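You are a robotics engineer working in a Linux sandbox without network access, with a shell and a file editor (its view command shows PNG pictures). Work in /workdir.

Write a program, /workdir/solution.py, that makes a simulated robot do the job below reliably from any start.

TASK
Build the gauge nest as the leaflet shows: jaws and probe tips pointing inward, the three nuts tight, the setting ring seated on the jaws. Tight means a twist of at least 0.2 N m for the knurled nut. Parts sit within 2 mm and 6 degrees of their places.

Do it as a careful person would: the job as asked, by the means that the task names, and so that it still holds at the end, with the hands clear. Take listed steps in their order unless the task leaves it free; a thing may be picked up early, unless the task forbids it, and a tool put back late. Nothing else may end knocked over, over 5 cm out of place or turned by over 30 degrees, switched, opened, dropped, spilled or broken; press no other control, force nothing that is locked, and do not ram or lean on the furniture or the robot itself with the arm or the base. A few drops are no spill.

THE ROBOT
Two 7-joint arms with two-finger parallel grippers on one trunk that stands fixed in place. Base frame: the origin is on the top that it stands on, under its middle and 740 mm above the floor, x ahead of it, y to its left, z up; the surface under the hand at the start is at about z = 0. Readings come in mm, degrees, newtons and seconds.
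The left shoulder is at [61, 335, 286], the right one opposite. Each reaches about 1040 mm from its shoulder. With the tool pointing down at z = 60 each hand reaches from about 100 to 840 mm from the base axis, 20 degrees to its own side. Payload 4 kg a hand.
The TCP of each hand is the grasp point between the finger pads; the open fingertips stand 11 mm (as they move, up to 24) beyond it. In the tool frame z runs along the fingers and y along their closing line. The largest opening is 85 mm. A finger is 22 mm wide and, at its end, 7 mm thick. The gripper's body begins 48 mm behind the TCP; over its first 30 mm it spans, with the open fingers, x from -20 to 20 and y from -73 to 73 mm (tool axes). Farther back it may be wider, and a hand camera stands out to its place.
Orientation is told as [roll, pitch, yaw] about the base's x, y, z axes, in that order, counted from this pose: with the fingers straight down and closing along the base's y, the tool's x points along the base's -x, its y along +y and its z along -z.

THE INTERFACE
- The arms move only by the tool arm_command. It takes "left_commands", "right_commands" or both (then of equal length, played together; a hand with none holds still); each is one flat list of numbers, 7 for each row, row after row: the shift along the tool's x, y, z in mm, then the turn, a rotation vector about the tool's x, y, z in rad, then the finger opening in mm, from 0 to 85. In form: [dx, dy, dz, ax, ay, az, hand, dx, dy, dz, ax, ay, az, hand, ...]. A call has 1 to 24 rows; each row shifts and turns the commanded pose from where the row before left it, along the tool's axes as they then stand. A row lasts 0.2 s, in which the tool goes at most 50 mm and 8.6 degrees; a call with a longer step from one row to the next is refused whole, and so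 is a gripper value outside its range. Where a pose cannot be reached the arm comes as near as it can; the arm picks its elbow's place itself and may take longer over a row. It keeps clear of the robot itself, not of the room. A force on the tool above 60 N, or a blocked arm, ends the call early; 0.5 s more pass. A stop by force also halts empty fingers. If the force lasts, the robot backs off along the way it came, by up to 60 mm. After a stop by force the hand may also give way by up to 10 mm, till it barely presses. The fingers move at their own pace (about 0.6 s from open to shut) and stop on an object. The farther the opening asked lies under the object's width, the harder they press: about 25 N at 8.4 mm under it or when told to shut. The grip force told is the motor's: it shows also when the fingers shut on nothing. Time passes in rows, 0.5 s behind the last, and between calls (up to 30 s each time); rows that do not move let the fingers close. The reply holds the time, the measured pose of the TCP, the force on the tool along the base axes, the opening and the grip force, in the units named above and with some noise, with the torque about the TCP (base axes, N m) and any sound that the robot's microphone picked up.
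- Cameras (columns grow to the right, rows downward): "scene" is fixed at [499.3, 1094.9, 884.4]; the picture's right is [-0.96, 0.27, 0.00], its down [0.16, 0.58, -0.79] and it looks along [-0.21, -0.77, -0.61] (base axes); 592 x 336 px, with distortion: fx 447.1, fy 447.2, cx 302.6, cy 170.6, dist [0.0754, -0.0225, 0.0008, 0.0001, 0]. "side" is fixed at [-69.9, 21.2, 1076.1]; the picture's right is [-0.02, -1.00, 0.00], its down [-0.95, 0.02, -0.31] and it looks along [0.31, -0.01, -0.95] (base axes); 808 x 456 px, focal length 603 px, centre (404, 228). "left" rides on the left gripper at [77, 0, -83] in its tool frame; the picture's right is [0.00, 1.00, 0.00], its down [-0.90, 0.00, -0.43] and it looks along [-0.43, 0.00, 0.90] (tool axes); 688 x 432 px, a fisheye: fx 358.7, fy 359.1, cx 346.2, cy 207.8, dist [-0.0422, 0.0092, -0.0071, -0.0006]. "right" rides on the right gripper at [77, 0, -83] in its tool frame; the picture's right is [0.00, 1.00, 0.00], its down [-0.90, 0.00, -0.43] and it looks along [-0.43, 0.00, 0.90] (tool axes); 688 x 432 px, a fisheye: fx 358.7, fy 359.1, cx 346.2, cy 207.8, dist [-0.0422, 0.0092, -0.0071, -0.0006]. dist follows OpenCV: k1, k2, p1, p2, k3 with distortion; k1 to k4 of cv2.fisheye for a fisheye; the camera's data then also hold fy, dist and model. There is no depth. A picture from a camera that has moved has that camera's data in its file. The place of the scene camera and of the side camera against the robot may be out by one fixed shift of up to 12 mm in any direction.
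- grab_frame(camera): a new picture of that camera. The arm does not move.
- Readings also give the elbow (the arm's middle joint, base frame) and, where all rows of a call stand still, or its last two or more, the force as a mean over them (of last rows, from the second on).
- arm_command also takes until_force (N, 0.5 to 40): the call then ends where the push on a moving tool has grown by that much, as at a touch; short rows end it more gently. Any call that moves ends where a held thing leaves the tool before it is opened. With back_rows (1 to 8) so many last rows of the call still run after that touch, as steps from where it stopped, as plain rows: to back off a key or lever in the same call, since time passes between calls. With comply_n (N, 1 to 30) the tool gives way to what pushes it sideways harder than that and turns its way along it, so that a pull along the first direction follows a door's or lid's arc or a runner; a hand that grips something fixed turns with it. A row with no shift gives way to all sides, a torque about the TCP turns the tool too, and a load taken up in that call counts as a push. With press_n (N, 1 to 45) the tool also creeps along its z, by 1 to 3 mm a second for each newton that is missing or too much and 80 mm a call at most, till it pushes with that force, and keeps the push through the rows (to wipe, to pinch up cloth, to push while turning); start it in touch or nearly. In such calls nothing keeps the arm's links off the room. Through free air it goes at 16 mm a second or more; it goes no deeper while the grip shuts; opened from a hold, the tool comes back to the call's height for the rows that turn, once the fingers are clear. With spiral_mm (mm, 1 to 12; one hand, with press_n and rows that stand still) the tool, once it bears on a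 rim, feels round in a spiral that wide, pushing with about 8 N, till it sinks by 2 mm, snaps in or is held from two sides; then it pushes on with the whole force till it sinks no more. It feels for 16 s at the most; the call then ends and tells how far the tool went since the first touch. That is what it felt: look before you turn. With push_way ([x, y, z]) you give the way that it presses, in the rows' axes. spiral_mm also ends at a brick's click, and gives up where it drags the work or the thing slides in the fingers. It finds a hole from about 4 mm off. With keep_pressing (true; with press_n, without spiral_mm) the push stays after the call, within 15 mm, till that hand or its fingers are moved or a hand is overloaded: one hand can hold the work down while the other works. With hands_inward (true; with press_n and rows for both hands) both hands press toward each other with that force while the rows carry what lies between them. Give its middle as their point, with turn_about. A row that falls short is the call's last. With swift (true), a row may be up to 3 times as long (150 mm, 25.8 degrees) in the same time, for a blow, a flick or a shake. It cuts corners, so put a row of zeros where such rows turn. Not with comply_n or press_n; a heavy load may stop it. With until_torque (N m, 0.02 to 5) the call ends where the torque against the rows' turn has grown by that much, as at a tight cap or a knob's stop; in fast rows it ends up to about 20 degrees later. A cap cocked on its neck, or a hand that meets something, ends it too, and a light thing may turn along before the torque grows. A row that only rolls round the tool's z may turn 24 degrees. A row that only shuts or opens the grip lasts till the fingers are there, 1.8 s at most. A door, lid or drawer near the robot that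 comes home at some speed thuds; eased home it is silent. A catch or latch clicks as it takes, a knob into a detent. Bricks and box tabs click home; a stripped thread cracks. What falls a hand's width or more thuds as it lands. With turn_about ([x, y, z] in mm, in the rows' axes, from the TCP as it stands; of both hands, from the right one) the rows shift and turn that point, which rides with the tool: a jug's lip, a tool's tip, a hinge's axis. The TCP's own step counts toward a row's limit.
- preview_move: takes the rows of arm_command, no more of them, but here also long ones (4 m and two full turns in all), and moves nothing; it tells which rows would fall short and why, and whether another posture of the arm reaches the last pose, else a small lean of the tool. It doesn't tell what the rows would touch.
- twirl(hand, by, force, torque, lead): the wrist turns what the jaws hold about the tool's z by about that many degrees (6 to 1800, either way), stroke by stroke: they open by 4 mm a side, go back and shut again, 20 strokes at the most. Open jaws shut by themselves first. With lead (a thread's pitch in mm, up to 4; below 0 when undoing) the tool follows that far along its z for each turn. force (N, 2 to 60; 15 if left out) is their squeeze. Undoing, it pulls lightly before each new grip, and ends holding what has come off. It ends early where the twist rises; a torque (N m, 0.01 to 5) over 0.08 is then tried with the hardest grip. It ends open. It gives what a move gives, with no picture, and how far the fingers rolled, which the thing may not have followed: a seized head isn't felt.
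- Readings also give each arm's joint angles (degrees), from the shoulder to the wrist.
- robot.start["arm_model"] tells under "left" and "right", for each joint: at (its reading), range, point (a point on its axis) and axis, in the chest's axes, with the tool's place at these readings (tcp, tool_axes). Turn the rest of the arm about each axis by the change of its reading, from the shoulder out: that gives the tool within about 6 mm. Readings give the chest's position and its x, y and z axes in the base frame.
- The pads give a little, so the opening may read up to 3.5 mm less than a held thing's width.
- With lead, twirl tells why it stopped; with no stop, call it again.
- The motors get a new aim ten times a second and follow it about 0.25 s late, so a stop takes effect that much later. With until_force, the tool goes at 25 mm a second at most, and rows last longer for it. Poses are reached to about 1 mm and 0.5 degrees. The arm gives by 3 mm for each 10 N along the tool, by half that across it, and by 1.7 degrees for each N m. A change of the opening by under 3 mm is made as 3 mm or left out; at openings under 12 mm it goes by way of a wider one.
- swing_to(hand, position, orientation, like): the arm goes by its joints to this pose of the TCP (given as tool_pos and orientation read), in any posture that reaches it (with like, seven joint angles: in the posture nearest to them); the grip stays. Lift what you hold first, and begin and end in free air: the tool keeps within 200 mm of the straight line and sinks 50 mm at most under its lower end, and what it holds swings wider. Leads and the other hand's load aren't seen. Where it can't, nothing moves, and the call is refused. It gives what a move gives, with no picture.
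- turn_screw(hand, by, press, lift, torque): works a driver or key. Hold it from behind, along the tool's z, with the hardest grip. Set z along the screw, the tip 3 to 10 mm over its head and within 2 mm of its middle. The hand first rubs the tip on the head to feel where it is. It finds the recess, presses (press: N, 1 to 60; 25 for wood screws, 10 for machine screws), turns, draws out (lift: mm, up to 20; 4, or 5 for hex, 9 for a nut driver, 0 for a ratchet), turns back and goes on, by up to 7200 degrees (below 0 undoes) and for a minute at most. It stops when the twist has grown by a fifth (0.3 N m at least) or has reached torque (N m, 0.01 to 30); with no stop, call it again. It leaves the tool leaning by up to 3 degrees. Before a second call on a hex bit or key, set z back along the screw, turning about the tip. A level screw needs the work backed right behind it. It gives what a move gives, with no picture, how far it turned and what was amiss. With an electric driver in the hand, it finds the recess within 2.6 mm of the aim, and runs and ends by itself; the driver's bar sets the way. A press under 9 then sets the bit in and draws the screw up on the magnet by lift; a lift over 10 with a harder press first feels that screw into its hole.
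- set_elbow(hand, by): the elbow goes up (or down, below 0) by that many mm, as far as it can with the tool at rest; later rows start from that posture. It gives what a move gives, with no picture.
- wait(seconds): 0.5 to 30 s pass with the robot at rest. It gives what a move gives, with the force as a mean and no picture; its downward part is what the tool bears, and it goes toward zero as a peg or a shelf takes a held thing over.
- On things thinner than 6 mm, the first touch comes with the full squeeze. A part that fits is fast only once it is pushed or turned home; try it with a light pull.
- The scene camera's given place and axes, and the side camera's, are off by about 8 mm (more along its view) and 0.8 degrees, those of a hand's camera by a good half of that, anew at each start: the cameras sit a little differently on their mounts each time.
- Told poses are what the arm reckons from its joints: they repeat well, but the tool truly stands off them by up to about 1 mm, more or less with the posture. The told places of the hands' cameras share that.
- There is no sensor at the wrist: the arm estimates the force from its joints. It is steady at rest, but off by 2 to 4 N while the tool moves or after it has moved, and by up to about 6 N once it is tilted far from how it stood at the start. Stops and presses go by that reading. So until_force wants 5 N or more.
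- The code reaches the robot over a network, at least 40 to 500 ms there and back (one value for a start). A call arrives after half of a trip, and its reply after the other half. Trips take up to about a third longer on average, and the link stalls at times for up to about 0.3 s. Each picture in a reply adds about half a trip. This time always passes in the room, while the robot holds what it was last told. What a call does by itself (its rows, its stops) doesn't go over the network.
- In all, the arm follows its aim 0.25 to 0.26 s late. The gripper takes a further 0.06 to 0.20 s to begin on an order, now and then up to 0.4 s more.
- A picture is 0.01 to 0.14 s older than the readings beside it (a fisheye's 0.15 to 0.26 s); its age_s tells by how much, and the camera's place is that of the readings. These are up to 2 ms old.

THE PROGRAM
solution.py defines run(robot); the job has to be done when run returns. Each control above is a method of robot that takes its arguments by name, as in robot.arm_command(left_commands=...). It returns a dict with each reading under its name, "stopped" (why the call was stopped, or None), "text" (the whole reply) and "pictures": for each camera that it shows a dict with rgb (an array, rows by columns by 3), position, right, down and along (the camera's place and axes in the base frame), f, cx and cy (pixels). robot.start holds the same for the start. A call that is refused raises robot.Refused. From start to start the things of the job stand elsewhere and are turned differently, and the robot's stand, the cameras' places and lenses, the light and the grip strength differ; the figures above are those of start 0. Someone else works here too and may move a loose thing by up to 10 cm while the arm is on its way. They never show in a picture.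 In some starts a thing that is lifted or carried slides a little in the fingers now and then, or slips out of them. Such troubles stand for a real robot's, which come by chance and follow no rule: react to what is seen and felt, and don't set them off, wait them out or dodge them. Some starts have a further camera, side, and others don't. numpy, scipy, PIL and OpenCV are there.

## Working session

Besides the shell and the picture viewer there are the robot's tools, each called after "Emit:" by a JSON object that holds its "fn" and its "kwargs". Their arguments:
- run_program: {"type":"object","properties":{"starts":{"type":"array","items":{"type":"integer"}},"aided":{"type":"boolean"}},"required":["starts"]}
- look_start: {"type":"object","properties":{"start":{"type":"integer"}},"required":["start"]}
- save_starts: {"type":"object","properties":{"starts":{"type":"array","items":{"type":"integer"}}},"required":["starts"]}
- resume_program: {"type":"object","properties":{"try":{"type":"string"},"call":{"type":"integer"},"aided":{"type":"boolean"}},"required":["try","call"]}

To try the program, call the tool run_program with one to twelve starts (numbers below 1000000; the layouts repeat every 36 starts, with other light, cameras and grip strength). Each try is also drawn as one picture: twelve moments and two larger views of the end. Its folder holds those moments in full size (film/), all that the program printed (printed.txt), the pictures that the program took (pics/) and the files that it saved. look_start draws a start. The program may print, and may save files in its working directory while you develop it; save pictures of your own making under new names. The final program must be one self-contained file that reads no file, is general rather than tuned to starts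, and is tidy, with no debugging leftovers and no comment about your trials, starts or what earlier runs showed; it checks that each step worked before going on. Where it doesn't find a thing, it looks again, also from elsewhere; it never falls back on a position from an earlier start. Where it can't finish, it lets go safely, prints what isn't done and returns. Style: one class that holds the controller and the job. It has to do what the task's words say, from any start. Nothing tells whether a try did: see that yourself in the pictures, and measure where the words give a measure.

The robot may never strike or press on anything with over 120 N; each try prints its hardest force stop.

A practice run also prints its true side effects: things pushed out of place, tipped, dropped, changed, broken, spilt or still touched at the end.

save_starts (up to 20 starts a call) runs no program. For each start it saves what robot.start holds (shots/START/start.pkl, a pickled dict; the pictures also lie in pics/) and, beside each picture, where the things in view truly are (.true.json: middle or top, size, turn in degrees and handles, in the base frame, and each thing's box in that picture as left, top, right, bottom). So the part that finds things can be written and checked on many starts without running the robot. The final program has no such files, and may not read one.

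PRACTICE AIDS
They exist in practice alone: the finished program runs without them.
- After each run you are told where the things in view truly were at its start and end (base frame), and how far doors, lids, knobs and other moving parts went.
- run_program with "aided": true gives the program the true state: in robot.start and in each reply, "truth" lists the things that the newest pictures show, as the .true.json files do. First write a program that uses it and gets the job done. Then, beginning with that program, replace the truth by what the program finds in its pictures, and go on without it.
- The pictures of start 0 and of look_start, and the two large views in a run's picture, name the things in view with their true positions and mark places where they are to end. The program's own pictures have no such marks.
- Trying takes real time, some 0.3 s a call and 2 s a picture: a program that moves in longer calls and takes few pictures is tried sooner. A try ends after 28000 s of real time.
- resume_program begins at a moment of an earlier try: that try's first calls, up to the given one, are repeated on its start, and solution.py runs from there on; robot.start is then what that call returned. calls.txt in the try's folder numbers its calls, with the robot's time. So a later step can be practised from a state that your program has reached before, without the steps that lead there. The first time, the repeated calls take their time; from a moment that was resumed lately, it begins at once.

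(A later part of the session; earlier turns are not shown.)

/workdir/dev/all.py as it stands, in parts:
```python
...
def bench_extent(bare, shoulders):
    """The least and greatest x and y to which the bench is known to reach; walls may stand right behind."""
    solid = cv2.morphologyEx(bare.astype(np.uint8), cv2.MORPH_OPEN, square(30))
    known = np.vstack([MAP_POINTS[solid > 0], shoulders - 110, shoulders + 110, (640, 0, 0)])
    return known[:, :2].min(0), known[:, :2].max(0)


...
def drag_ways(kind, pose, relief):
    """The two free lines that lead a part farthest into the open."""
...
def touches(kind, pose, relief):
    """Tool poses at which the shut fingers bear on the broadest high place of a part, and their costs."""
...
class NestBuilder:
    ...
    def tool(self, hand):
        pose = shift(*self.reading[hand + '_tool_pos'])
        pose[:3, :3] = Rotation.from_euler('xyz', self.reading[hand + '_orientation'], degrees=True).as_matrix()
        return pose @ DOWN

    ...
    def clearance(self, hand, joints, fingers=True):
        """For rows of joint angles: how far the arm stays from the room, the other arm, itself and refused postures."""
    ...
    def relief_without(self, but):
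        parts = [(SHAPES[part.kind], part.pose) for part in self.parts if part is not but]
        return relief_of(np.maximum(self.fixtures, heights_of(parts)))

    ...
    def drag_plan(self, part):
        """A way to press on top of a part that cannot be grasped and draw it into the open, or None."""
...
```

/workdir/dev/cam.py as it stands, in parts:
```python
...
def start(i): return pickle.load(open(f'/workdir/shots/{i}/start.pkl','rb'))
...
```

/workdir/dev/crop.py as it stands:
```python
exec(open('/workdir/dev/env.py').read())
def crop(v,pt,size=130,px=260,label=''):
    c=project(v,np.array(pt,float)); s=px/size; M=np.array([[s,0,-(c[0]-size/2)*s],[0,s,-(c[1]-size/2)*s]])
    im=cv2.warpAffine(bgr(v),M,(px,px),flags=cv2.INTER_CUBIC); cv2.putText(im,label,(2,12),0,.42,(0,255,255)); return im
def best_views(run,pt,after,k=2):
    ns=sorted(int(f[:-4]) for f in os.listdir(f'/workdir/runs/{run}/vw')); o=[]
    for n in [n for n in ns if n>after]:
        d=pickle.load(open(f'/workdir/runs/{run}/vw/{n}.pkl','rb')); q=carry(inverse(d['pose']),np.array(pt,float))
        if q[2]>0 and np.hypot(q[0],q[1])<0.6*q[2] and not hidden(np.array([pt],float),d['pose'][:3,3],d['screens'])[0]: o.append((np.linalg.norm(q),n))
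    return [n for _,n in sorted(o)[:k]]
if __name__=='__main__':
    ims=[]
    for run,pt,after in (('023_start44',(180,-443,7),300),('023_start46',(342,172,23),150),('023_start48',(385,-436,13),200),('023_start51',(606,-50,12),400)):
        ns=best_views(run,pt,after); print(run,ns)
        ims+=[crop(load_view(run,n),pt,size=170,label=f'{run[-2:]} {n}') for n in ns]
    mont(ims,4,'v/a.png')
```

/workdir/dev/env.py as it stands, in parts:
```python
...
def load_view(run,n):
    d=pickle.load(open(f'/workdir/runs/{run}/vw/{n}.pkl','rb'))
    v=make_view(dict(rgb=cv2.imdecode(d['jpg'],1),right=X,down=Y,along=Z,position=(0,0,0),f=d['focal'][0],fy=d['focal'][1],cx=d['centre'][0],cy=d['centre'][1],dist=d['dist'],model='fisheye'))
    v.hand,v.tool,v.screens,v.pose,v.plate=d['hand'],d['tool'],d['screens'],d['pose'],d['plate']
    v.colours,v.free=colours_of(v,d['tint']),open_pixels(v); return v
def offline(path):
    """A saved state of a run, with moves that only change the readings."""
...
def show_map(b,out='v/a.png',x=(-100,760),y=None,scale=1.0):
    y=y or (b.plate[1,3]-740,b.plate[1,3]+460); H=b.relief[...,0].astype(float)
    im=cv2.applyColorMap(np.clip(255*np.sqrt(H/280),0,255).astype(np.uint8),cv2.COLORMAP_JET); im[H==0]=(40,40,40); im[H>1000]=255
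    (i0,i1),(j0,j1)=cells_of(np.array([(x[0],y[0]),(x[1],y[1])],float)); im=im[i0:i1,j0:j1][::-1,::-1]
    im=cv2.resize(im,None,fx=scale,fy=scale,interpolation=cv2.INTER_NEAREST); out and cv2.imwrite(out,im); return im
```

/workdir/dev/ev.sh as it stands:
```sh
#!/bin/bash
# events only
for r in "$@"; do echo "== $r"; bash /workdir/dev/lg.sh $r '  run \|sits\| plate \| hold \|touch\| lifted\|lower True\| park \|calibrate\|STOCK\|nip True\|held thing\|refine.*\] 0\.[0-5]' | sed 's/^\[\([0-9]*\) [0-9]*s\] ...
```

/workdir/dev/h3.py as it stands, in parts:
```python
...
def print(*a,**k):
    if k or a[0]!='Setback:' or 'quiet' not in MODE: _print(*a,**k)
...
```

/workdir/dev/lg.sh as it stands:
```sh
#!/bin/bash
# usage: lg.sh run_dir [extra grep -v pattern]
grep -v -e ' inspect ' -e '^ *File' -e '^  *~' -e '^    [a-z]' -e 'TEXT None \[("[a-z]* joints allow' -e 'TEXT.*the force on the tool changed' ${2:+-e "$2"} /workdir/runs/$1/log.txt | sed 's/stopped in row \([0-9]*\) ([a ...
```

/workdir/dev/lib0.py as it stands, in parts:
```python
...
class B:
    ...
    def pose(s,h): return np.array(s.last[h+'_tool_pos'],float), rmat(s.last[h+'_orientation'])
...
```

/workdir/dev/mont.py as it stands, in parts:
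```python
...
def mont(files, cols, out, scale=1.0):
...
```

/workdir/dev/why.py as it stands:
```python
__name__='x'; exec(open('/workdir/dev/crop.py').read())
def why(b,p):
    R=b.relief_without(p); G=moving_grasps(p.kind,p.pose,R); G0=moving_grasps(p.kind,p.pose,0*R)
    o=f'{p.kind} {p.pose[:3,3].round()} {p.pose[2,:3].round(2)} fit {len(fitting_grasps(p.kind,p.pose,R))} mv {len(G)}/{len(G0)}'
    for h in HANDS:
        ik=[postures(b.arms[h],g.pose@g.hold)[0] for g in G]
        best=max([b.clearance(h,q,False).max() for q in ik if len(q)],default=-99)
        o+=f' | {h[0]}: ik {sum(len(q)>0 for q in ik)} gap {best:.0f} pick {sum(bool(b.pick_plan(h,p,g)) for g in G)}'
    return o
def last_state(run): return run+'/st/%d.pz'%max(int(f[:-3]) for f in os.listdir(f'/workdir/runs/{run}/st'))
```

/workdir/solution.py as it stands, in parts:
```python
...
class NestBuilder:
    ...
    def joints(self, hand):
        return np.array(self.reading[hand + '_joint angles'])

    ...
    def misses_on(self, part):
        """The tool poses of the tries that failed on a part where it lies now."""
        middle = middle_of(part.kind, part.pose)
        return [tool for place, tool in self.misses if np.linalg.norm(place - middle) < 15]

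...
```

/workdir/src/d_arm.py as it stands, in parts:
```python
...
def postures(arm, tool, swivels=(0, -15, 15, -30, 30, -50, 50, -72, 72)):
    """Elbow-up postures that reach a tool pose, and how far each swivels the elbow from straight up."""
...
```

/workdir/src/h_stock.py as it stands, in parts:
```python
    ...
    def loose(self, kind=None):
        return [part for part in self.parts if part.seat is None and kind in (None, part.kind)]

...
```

```bash
cd /workdir && W=100 bash dev/ev.sh 031_start72 | grep -B3 -A8 'probe is no longer' | cut -c1-100; cat > dev/q.py <<'EOF'
exec(open('/workdir/dev/why.py').read())
run='031_start72'; b=offline(last_state(run)); p=b.loose('probe')[0]; print(why(b,p),p.score,bench_extent(b.bare,b.shoulders))
R=b.relief_without(p); print(len(touches(p.kind,p.pose,R)),drag_ways(p.kind,p.pose,R),b.drag_plan(p) and 1)
for t in touches(p.kind,p.pose,R):
    q=postures(b.arms['right'],t.tool)[0]
    if len(q) and b.clearance('right',q,False).max()>-25: print(t.cost,t.tool[:3,2].round(2),t.tool[:3,0].round(2),b.clearance('right',q,False).max().round())
ns=best_views(run,p.pose[:3,3],400,3); print(ns)
mont([crop(load_view(run,n),p.pose[:3,3],size=160) for n in ns]+[cv2.resize(show_map(b,None,x=(380,600),y=(-640,-420)),(260,260),interpolation=0)],4,'v/a.png')
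EOF
python3 dev/q.py; grep -n "HAND_BALLS" -A8 src/d_arm.py | head -50
```

```text
538 rf probe [-2 -0.1 0 0 0 -0.4] 1.29
548 rel [259 112 39.] 1
552 P right probe [409 -204 7.] tilt 0 w 14 cost 56 seat 2
556 ! a probe is no longer where it was seen
578 rf probe [0.3 -1.6 0 0 0 -0.7] 0.93
578 P left probe [247 -345 7.] tilt 16 w 69 cost 130 MOVE
584 rf probe [-0.8 -0.7 0 0 0 2] 1.1
592 rel [300 -80 7.] None
594 P left probe [300 -80 7.] tilt 0 w 14 cost 50 seat 2
598 rf probe [0.4 4.3 0 0 0 3.6] 1.25
604 ! TOSSED probe [310 -20 111.]
610 rf probe [0.2 -0.1 0 0 0 -0.2] 1.64
probe [ 489. -543.    7.] [0. 0. 1.] fit 0 mv 0/30 | l: ik 0 gap -99 pick 0 | r: ik 0 gap -99 pick 0 0.9289275862884459 (array([ -52., -564.]), array([748., 998.]))
26 [namespace(line=array([ 0., 70.,  0.]), cost=np.float64(-195.13793625790805)), namespace(line=array([-35.  ,  60.62,   0.  ]), cost=np.float64(-180.63793625790808))] 1
35 [-0.29 -0.5  -0.82] [ 0.87 -0.5  -0.  ] -17.0
35 [-0.29 -0.5  -0.82] [-0.87  0.5  -0.  ] 2.0
35 [-0.   -0.57 -0.82] [-0.   -0.82  0.57] -21.0
35 [-0.   -0.57 -0.82] [ 1. -0. -0.] 2.0
35 [-0.   -0.57 -0.82] [ 0.    0.82 -0.57] 14.0
35 [ 0.   -0.57 -0.82] [-1.  0. -0.] 2.0
35 [ 0.29 -0.5  -0.82] [ 0.41 -0.71  0.57] -19.0
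35 [ 0.29 -0.5  -0.82] [ 0.87  0.5  -0.  ] 2.0
35 [ 0.29 -0.5  -0.82] [-0.41  0.71 -0.57] -6.0
35 [ 0.29 -0.5  -0.82] [-0.87 -0.5  -0.  ] -17.0
50 [-0.66 -0.38 -0.64] [-0.5   0.87 -0.  ] -17.0
50 [-0.38 -0.66 -0.64] [-0.32 -0.56  0.77] 8.0
50 [-0.38 -0.66 -0.64] [ 0.87 -0.5  -0.  ] 5.0
50 [-0.38 -0.66 -0.64] [ 0.32  0.56 -0.77] 5.0
50 [-0.38 -0.66 -0.64] [-0.87  0.5  -0.  ] 14.0
50 [-0.   -0.77 -0.64] [-0.   -0.64  0.77] 17.0
50 [-0.   -0.77 -0.64] [ 1. -0. -0.] 21.0
50 [-0.   -0.77 -0.64] [ 0.    0.64 -0.77] 5.0
50 [ 0.   -0.77 -0.64] [-1.  0. -0.] 21.0
50 [ 0.38 -0.66 -0.64] [ 0.32 -0.56  0.77] 8.0
50 [ 0.38 -0.66 -0.64] [ 0.87  0.5  -0.  ] 14.0
50 [ 0.38 -0.66 -0.64] [-0.32  0.56 -0.77] 5.0
50 [ 0.38 -0.66 -0.64] [-0.87 -0.5  -0.  ] 5.0
[578, 574]
93:HAND_BALLS = np.array([(0, 0, -88, 42), (0, 0, -125, 46), (0, 0, -165, 48), (0, 0, -205, 48), (0, 0, -245, 50),
94-                       (0, 0, -280, 52), (86, 0, -98, 30), (55, 0, -120, 24), (55, -26, -162, 28),
95-                       (55, 26, -162, 28), (0, -38, -66, 27), (0, 38, -66, 27)], float)
96-
97-
98-def body_balls(arm, joints, opening, load=0):
99-    """Centres (n x m x 3) and radii of balls that cover the arm, and how many of the first belong to the hand.
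100-
101-    With no opening the fingers are left out; load is the radius of a part between them.
--
103:    hand = HAND_BALLS
104-    if opening is not None:
105-        half, tip = opening / 2, tip_reach(opening)
106-        fingers = [(0, side * y, z, r) for side in (-1, 1)
107-                   for y, z, r in ((half + 4, tip - 10, 13), (half + 8, tip - 28, 14), (half + 15, tip - 50, 23))]
108-        hand = np.vstack([hand, fingers, (0, 0, tip - 10, load)])
109-    frames = joint_frames(arm, joints)
110-    places, tools = joint_places(arm, frames), frames[:, 6] @ arm.tool
111-    shares = np.linspace(0, 1, 8)[:, None]
```

View /workdir/v/a.png

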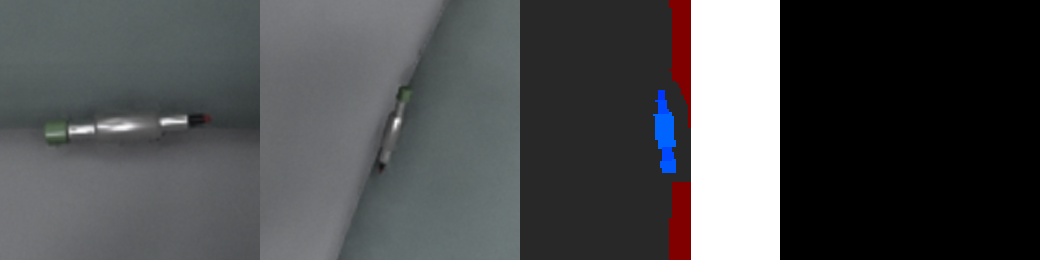

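```bash
cd /workdir && tail -8 runs/031_start72/log.txt | cut -c1-150; cat > dev/q.py <<'EOF'
exec(open('/workdir/dev/why.py').read())
import zlib
run='031_start72'; d=pickle.loads(zlib.decompress(open('runs/'+last_state(run),'rb').read())); print(last_state(run),d['hand'],d['refused'],len(d['misses']))
b=offline(last_state(run)); p=b.loose('probe')[0]; print(len(b.misses_on(p)),[ (q.kind,q.pose[:3,3].round()) for q in b.loose()])
dp=b.drag_plan(p); print(dp.hand,dp.cost,dp.start[:3,2],dp.start[:3,3]); print(b.joints('left'),b.parked)
EOF
python3 dev/q.py; grep -n "stuck" runs/031_start72/solution.py
```

```text
[634 1304s] inspect left [ 489. -543.    0.] 260 -> None
[634 1304s] SETBACK no way to grasp a probe
[634 1304s] inspect left [ 489. -543.    0.] 260 -> None
[634 1304s] SETBACK no way to grasp a probe
[634 1304s] inspect left [ 489. -543.    0.] 260 -> None
[634 1304s] SETBACK no way to grasp a probe
[637 1325s] park left [135. 753. 320.] [-103.8   20.2  -33.7   83.1   10.9   80.2  169.5]
[637 1325s] END ['1 x fit a probe', '1 x fit a ring'] cpu 217.133259681
031_start72/st/634.pz left {'left': [], 'right': []} 47
39 [('ring', array([ 449., -110.,    0.])), ('probe', array([ 489., -543.,    7.]))]
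right -92.01119002478725 [-0.   -0.57 -0.82] [ 488.   -539.19   40.05]
[ 40.7  28.1  -1.4 106.4   0.5  44.8  16.8] {'left': array([-103.9,   20.2,  -34.5,   83.1,   11.7,   80.4,  168.8]), 'right': array([ 61.7, -13. ,  69.5, 107.6,  12.4,  77.4, 164.5])}
1987:            stuck = [part for part in parts if len(self.misses_on(part)) >= 2 and part.score >= 0.7 and len(part.views) > 1]
1988:            if drag := cheapest(filter(None, map(self.drag_plan, stuck))):
```

```bash
cd /workdir; wc -l src/*.py; cat dev/mode.txt; cat dev/build.py; ls runs 2>/dev/null | tail -5; ls | head -50
```

```text
    78 src/a_head.py
    61 src/b_shape0.py
   141 src/b_shape1.py
   170 src/c_vision.py
   139 src/d_arm.py
    69 src/e_room.py
   298 src/f_find.py
   170 src/f_grasp.py
   312 src/g_motion.py
   201 src/h_stock.py
   420 src/i_job.py
  2059 total
fast toss quiet
import sys,glob
src=''.join(open(f).read() for f in sorted(glob.glob('/workdir/src/*.py')))
for extra in sys.argv[1:]: src+='\n\n'+open('/workdir/dev/'+extra+'.py').read()
compile(src,'solution.py','exec')
open('/workdir/solution.py','w').write(src)
print(len(src.splitlines()),'lines')
031_start73
031_start74
031_start75
031_start76
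031_start77
dev
pics
runs
shots
solution.py
src
start0
v
```

```bash
cd /workdir; cat src/i_job.py
```

```text
    # ---- planning grasps

    def misses_on(self, part):
        """The tool poses of the tries that failed on a part where it lies now."""
        middle = middle_of(part.kind, part.pose)
        return [tool for place, tool in self.misses if np.linalg.norm(place - middle) < 15]

    def note_miss(self, part, tool):
        self.misses.append((middle_of(part.kind, part.pose), tool))

    def repeats(self, part, tool):
        return sum(distance(tool, miss) < 12 and angle_between(tool, miss) < 35 for miss in self.misses_on(part))

    def pick_plan(self, hand, part, grasp):
        goal = grasp.pose @ grasp.hold
        found = self.posture(hand, hover_over(goal), goal)
        if found is None:
            return None
        neighbours = [solid for other in self.parts if other is not part and 12 < distance(other.pose, part.pose) < 80
                      for solid in moved_solids(other.pose, SHAPES[other.kind].solids)]
        unseen = hidden(corners_of(part.kind, part.pose), (hover_over(goal) @ self.mount[hand])[:3, 3], neighbours).mean()
        return Record(hand=hand, part=part, grasp=grasp, joints=found.joints,
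                      cost=found.cost + grasp.cost + 200 * unseen + 150 * self.repeats(part, goal))

    def seat_plan(self, hand, kind, hold, seats):
        """The handiest way for a hand to bring a part in this hold to one of the seats, or None."""
        plans = []
        for seat, yaw in itertools.product(seats, FITS[kind].turns):
            place = seats_of(kind)[seat] @ turn(Z, yaw)
            goal = self.plate @ place @ hold
            strokes = [goal @ turn(Z, 0.65 * way * STROKE) for way in (-1, 1) if kind == 'nut']
            if found := self.posture(hand, shift(z=HOVER) @ goal, goal, *strokes):
                plans.append(Record(hand=hand, seat=seat, place=place, joints=found.joints, cost=found.cost))
        return cheapest(plans)

    def fitting_plan(self, parts):
        """The handiest way to pick up one of the parts and fit it in the same grasp, or None."""
        choices = [(part, fitting_grasps(part.kind, part.pose, self.relief_without(part))) for part in parts]
        plans, seatings = [], {}
        for hand in (self.hand, HANDS[self.hand == 'left']):
            for part, grasp in ((part, grasp) for part, grasps in choices for grasp in grasps):
                if (hand, grasp.rank) not in seatings:
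                    seatings[hand, grasp.rank] = self.seat_plan(hand, part.kind, grasp.hold, self.free_seats(part.kind))
                if seatings[hand, grasp.rank] and (plan := self.pick_plan(hand, part, grasp)):
                    plan.seating = seatings[hand, grasp.rank]
                    plan.cost += plan.seating.cost + 60 * (hand != self.hand)
                    plans.append(plan)
            if plans and cheapest(plans).cost < 120:
                break
        return cheapest(plans)

    def moving_plan(self, parts):
        """The handiest way to pick up one of the parts and set it down where it is better placed, or None."""
        plans = []
        for part in parts:
            grasps = moving_grasps(part.kind, part.pose, self.relief_without(part))
            for hand in HANDS:
                alike = collections.defaultdict(list)
                for grasp in grasps:
                    found = alike[grasp.rank, turns_from_upright(grasp.rest)]
                    if len(found) < 5 and sum(map(bool, alike.values())) < 8:
                        found += filter(None, [self.pick_plan(hand, part, grasp)])
                plans += map(cheapest, filter(None, alike.values()))
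        best, least = None, np.inf
        for plan in sorted(plans, key=lambda plan: plan.cost)[:16]:
            cost = plan.cost + 40 * (plan.hand != self.hand)
            if cost < least and (place := self.staging(plan.hand, plan.part, plan.grasp)):
                turning = turns_from_upright(plan.grasp.rest) < turns_from_upright(plan.part.pose)
                cost += 0 if place.handy else 150 if turning else np.inf
                best, least = (plan, cost) if cost < least else (best, least)
        return best

    def free_places(self, hand, part, grasp):
        """Places on the bench where a hand can set a part down in this grasp, near and easy ones first."""
        relief, points = self.relief_without(part)[::10, ::10], MAP_POINTS[::10, ::10]
        free = (relief[..., 15] == 0) & (off_trunk(points + 100 * Z) > 110) & (points[..., 0] > 90)
        free &= np.linalg.norm(points - part.pose[:3, 3] * [1, 1, 0], axis=-1) > 30
        spots, walled = points[free], np.clip(relief[free][:, -1] - 40.0, 0, 150)
        awkward = {h: 4 * np.maximum(np.abs(np.linalg.norm(spots[:, :2] - self.arms[h].shoulder[:2], axis=1) - 500) - 150, 0)
                   for h in HANDS}
        fitters = [h for h in HANDS if any(self.seat_plan(h, part.kind, way.hold, self.free_seats(part.kind))
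                                           for way in FITS[part.kind].holds[:2])]
        costs = (np.linalg.norm(spots - part.pose[:3, 3], axis=1) + np.linalg.norm(spots - self.plate[:3, 3], axis=1)
                 + 4 * walled + awkward[hand] + np.min([awkward[h] + 150 * (h != hand) for h in fitters or HANDS], axis=0))
        while costs.min(initial=np.inf) < 2000:
            spot, places = spots[costs.argmin()], []
            costs[np.linalg.norm(spots - spot, axis=1) < 60] = np.inf
            for yaw in range(0, 360, 30):
                pose = shift(*spot) @ turn(Z, yaw) @ grasp.rest
                goal = shift(z=grasp.drop) @ pose @ grasp.hold
                if found := self.posture(hand, shift(z=HOVER) @ goal, goal):
                    places.append(Record(pose=pose, goal=goal, joints=found.joints, cost=found.cost))
            yield from sorted(places, key=lambda place: place.cost)[:2]

    def is_handy(self, part, was):
        """Whether a part, once moved from where it was, could be fitted, or else be turned toward upright."""
        kind, turns, relief, tried = part.kind, turns_from_upright(part.pose), self.relief_without(was), set()
        grasps = moving_grasps(kind, part.pose, relief) if turns else fitting_grasps(kind, part.pose, relief)
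        for grasp, hand in itertools.product(grasps, HANDS):
            if turns_from_upright(grasp.rest) < max(turns, 1) and (hand, grasp.rank) not in tried:
                if self.pick_plan(hand, part, grasp):
                    tried.add((hand, grasp.rank))
                    if (any(self.free_places(hand, was, grasp)) if turns
                            else self.seat_plan(hand, kind, grasp.hold, self.free_seats(kind))):
                        return True
        return False

    def staging(self, hand, part, grasp):
        """A free place for a part in this grasp, if possible a handy one; or None."""
        first = None
        for place in itertools.islice(self.free_places(hand, part, grasp), 24):
            place.handy = self.is_handy(new_part(part.kind, place.pose), part)
            if (place.handy or first is None) and (not self.held or self.route(place.joints)):
                if place.handy:
                    return place
                first = place
        return first

    def drag_plan(self, part):
        """A way to press on top of a part that cannot be grasped and draw it into the open, or None."""
        relief, plans = self.relief_without(part), []
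        for way, touch in itertools.product(drag_ways(part.kind, part.pose, relief), touches(part.kind, part.pose, relief)):
            end = shift(*way.line) @ touch.tool
            for hand in HANDS:
                if found := self.posture(hand, shift(z=HOVER) @ touch.tool, touch.tool, end, margin=5):
                    plans.append(Record(hand=hand, part=part, start=touch.tool, end=end, joints=found.joints,
                                        cost=found.cost + way.cost + touch.cost + 150 * self.repeats(part, touch.tool)))
        return cheapest(plans)

    # ---- handling parts

    def drag(self, plan):
        """Draws a part along under the shut fingers; it is looked for anew afterwards."""
        self.use(plan.hand)
        self.note_miss(plan.part, plan.start)
        self.grip(0)
        self.travel(plan.joints, shift(z=HOVER) @ plan.start)
        self.move(shift(z=15) @ plan.start)
        self.move(shift(z=-8) @ plan.start, step=4, until_force=6)
        here, line = self.aim[self.hand], (plan.end - plan.start)[:3, 3]
        self.move(shift(*line) @ here, step=5, press_n=8, push_way=(-here[2, :3]).tolist())
        self.aim[self.hand] = self.tool(self.hand)
        self.lift(HOVER)
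        self.grip(40)
        self.bare |= shade_of(plan.part)
        self.forget(plan.part)
        self.lost_at, self.reviewed = (plan.part.pose[:3, 3] + line / 2) * [1, 1, 0], False

    def pick(self, plan):
        """Looks at the part from close by, grips it and lifts it."""
        part, grasp, kind = plan.part, plan.grasp, plan.part.kind
        self.use(plan.hand)
        self.note_miss(part, grasp.pose @ grasp.hold)
        self.grip(grasp.opening)
        self.travel(plan.joints, hover_over(grasp.pose @ grasp.hold))
        view, doubted = self.look(), part.score < SURE
        part.pose = grasp.pose
        self.refine(part, view)
        if part.score < (0.7 if doubted else DOUBTFUL):
            self.forget(part)
            self.phantoms.append(part)
            self.lost_at = self.lost_at if doubted else part.pose[:3, 3] * [1, 1, 0]
            self.take_stock(view, [kind])
            raise Setback(f'a {kind} is no longer where it was seen')
        goal = part.pose @ grasp.hold
        if (distance(part.pose, grasp.pose) > 8 or angle_between(part.pose, grasp.pose) > 10
                or finger_costs(self.relief_without(part), goal[None], grasp.width)[1][0] == np.inf):
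            raise Setback(f'a {kind} lies otherwise than it seemed from afar')
        self.move(hover_over(goal, 0.6))
        if self.move(goal, step=5, until_force=8) or distance(goal, self.tool(self.hand)) > 3:
            raise Setback(f'the fingers did not get down around a {kind}')
        self.grip(grasp.width - SQUEEZE)
        if abs(self.width(self.hand) - grasp.width) > 3.5:
            self.grip(grasp.opening)
            raise Setback(f'the fingers did not close on a {kind}')
        self.misses.pop()
        self.bare |= shade_of(part)
        self.forget(part)
        self.held = Record(**vars(grasp), kind=kind, part=part)
        self.update_relief()
        self.lift(HOVER)

    def release(self, pose, seat=None):
        held, self.held = self.held, None
        part = new_part(held.kind, pose)
        part.seat = seat
        self.parts.append(part)
        self.grip(held.width + 14)
        self.lift(HOVER)
        self.update_relief()
        return part

    def put_aside(self):
        """Sets the held part down on the bench."""
        place = self.staging(self.hand, self.held.part, self.held)
        if place is None:
            raise Setback(f'no free place for a {self.held.kind}')
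        self.travel(place.joints, shift(z=HOVER) @ place.goal)
        self.move(shift(z=20) @ place.goal)
        self.move(place.goal, step=4, until_force=8)
        self.release(place.pose)

    def measure_hold(self, view):
        """Finds how the part sits in the fingers now; one that has slid far has to be taken anew.

        One picture tells little of its distance, so for a small slide the likeliest place on its line of sight is taken.
        """
        held, shape, fair = self.held, SHAPES[self.held.kind], KINDS[self.held.kind].fair
        planned = inverse(FITS[held.kind].holds[held.rank].hold)
        best, middle = Record(support=0.0), middle_of(held.kind, planned)
        for pitch, along, down in itertools.product((0, -9, 9, -20, 20), (0, -4, 4), (0, 4, 8, 12, -4)):
            def placed(x):
                slide = nudge([along + x[0], x[1], down + x[2], 0, pitch + x[3], x[4]])
                return shift(*middle) @ slide @ shift(*-middle) @ planned
            x, support = fit_edges(lambda x: [(view, shape, view.tool @ placed(x))], (2, 0.5, 1.5, 2, 1), (7, 4, 3, 2, 2))
            if support > best.support + 0.03:
                best = Record(support=support, pose=placed(x))
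            if best.support > 0.92 * fair:
                break
        if best.support < 0.6 * fair:
            raise Setback(f'a {held.kind} has slid out of its place in the fingers')
        slide = middle_of(held.kind, best.pose) - middle
        if np.linalg.norm(slide) > 4.5 or angle_between(best.pose, planned) > 6:
            held.hold = inverse(best.pose)
            raise Setback(f'a {held.kind} has slid too far in the fingers')
        sight = unit(middle + slide - self.mount[self.hand][:3, 3])
        weighted = sight / np.square([0.8, 0.8, 1.2 + 0.4 * np.linalg.norm(slide)])
        held.hold = inverse(shift(*-sight * (weighted @ slide) / (weighted @ sight)) @ best.pose)

    def lower(self, goal):
        """Lets the held part down until it bears, feeling for the way in if it stands high; whether it is home."""
        def height():
            return self.tool(self.hand)[2, 3] - goal[2, 3]
        self.move(shift(z=-5) @ goal, step=4, until_force=8)
        for _ in range(2):
            if height() > FITS[self.held.kind].high:
                self.send([STILL] * 3, press_n=10, spiral_mm=2.5)
                self.aim[self.hand] = self.tool(self.hand)
        return -3 < height() <= FITS[self.held.kind].high

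    def fit(self, seating):
        """Carries the held part to its seat, sets it in and checks it."""
        kind, place = self.held.kind, seating.place
        stand = NUT_START if kind == 'nut' else 0.0
        self.travel(seating.joints, shift(z=HOVER) @ self.plate @ place @ self.held.hold)
        for _ in range(3):
            self.move(shift(z=FITS[kind].free + 14) @ self.plate @ place @ self.held.hold)
            view = self.look()
            self.measure_hold(view)
            view.screens += moved_solids(view.tool @ inverse(self.held.hold), SHAPES[kind].solids)
            seat = self.sight_plate(view) @ place
            self.move(shift(z=FITS[kind].free + 3) @ seat @ self.held.hold)
            if self.lower(shift(z=stand) @ seat @ self.held.hold):
                break
            self.lift(FITS[kind].free + 5)
        else:
            raise Setback(f'a {kind} does not go onto its seat')
        if kind == 'nut':
            self.move(shift(z=stand - 1.5) @ seat @ turn(Z, -12) @ self.held.hold)
        part = self.release(shift(z=stand) @ seat, seating.seat)
        self.reviewed &= kind != 'ring'
        if not self.sits(part, [self.look()]):
            self.give_up_on(part, f'a {kind} is not on its seat')

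    def run_down(self, seat, hold, strokes):
        """Quick strokes on a nut, in a grip so light that it slips when the nut has come down."""
        forward = [np.radians([0, 0, 0, 0, 0, STROKE / 7])] * 7
        steps, openings = [STILL, *forward, STILL, *np.negative(forward)], [NUT_WIDTH - 6] * 8 + [self.opening[self.hand]] * 8
        self.move(seat @ turn(Z, STROKE / 2) @ hold)
        for _ in range(strokes):
            if self.send(steps, openings, turn_about=inverse(hold)[:3, 3].tolist()):
                raise Setback('the fingers were stopped while turning a nut')

    def nip_up(self, seat, hold):
        """Slow strokes on a nut in a firm grip, with the twist read at each step there and back; whether it is tight."""
        def twists(angles):
            readings = []
            for angle in angles:
                self.move(seat @ turn(Z, angle) @ hold)
                readings.append(self.reading[self.hand + '_wrist_torque'][2])
            return readings
        idle, gripped, opening = [], [], self.opening[self.hand]
        for count in range(1, 11):
            idle += twists(range(-12, 21, 8))
            self.grip(NUT_WIDTH - SQUEEZE - 2)
            if abs(self.width(self.hand) - NUT_WIDTH) > 3.5:
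                self.grip(opening)
                return False
            gripped.append(twists(range(16, -21, -4)))
            self.grip(opening)
            twist = np.mean(gripped[-4:], 0) - np.mean(idle[-20:])
            if count >= 2 and twist.mean() < 0.05:
                return False
            if count >= 4 and np.convolve(twist, np.ones(3) / 3, 'valid').max() > TIGHT:
                return True
        return False

    def tighten(self, nut):
        """Runs a nut down and draws it tight; the pads take it off their middle, to have room beside the jaw's wall."""
        hold, hands = FITS['nut'].holds[0].hold, (self.hand, HANDS[self.hand == 'left'])
        plan = next(filter(None, (self.seat_plan(hand, 'nut', hold, [nut.seat]) for hand in hands)), None)
        if plan is None:
            raise Setback('no room to turn a nut')
        self.use(plan.hand)
        self.grip(NUT_WIDTH + 8)
        self.travel(plan.joints, shift(z=HOVER) @ self.plate @ plan.place @ hold)
        seat = self.sight_plate(self.look()) @ plan.place
        hold = shift(*plan.place[:3, :3].T @ unit(plan.place[:3, 3] * [1, 1, 0]) * 6 + 1.5 * Z) @ hold
        self.move(shift(z=20) @ seat @ hold)
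        if self.move(seat @ hold, step=5, until_force=8):
            raise Setback('the fingers did not get down around a nut')
        for strokes in (40, 3, 3, 5, 8):
            self.run_down(seat, hold, strokes)
            if self.nip_up(seat, hold):
                nut.pose, nut.tight = seat, True
                break
        self.lift(HOVER)
        if not self.sits(nut, [self.look()]) and not nut.tight:
            self.give_up_on(nut, 'a nut has left its stud')
        if not nut.tight:
            raise Setback('a nut does not draw tight')

    # ---- the job

    def get_bearings(self):
        """Raises both hands, then finds the plate and the parts."""
        for self.hand in HANDS:
            self.lift(max(330 - self.aim[self.hand][2, 3], 0))
        for hand in HANDS[::-1]:
            if not self.calibrated or self.missing(SURE):
                self.use(hand)
                self.survey()
        if not self.calibrated:
            self.seen[:] = False
            raise Setback('the nest plate was not found')
        self.parked[self.hand] = next(iter(self.parking(self.hand)), self.joints(self.hand))

    def advance(self, kind):
        """Fits a part of the kind that is due, or brings a part nearer to that; what lies on the plate goes first."""
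        strays = [part for part in self.loose() if len(self.misses_on(part)) < 8
                  and off_plate(self.plate, corners_of(part.kind, part.pose)).min() < -6]
        parts = strays or self.loose(kind)
        plan = self.fitting_plan(parts) if len(strays) < 2 and parts[0].kind == kind else None
        if plan is None or plan.cost > 300:
            plan = self.moving_plan(parts) or plan
        if plan is None or len(self.misses_on(plan.part)) >= 4:
            stuck = [part for part in parts if len(self.misses_on(part)) >= 2 and part.score >= 0.7 and len(part.views) > 1]
            if drag := cheapest(filter(None, map(self.drag_plan, stuck))):
                return self.drag(drag)
        if plan:
            self.pick(plan)
            return self.fit(plan.seating) if hasattr(plan, 'seating') else self.put_aside()
        for part in parts:
            if view := self.inspect(part.pose[:3, 3] * [1, 1, 0], 260, part.views):
                self.refine(part, view)
            self.note_miss(part, part.pose)
            if part.score < DOUBTFUL:
                self.give_up_on(part, f'a {part.kind} is no longer where it was seen')
        raise Setback(f'no way to grasp a {parts[0].kind}')

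    def next_step(self):
        """Does what is due next; False when the nest is complete and checked."""
        slack = [part for part in self.parts if part.kind == 'nut' and part.seat is not None and not part.tight]
        due = [kind for kind in KINDS if self.free_seats(kind)]
        if self.aim[self.hand][2, 3] < 90:
            self.grip(self.opening[self.hand])
            self.lift(105 - self.aim[self.hand][2, 3])
        if self.held:
            self.put_aside()
        elif not self.calibrated:
            self.get_bearings()
        elif self.missing():
            self.search()
        elif slack:
            self.tighten(slack[0])
        elif not self.reviewed and any(part.seat is not None for part in self.parts):
            self.review()
        elif due:
            self.reviewed = True
            self.advance(due[0])
        else:
            return False
        return True

    def not_done(self):
        todo = [f'{len(self.free_seats(kind))} x fit a {kind}' for kind in KINDS if self.free_seats(kind)]
        slack = KINDS['nut'].count - sum(part.tight for part in self.parts)
        return todo + [f'{slack} x tighten a nut'] * bool(slack)

    def stand_clear(self):
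        """Lets go of what is still held, on whatever lies under it, and takes the hand away."""
        try:
            if self.held:
                self.move(shift(z=-self.aim[self.hand][2, 3]) @ self.aim[self.hand], step=5, until_force=8)
                self.release(self.tool(self.hand) @ inverse(self.held.hold))
            self.lift(max(150 - self.aim[self.hand][2, 3], 0))
            self.park(self.hand)
        except (Setback, self.robot.Refused) as setback:
            print('While standing clear:', setback)

    def build(self):
        """Works on until the nest is complete, or until many steps in a row have brought it no further."""
        best = 0
        while self.patience > 0:
            try:
                if not self.next_step():
                    break
            except (Setback, self.robot.Refused) as setback:
                print('Setback:', setback)
            done = sum((part.seat is not None) + part.tight for part in self.parts)
            self.patience -= 1
            if done > best:
                best, self.patience, self.refused = done, PATIENCE, {hand: [] for hand in HANDS}
        self.stand_clear()
        print('Not done: ' + '; '.join(self.not_done()) if self.not_done() else 'The gauge nest is built.')


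def run(robot):
    NestBuilder(robot).build()
```

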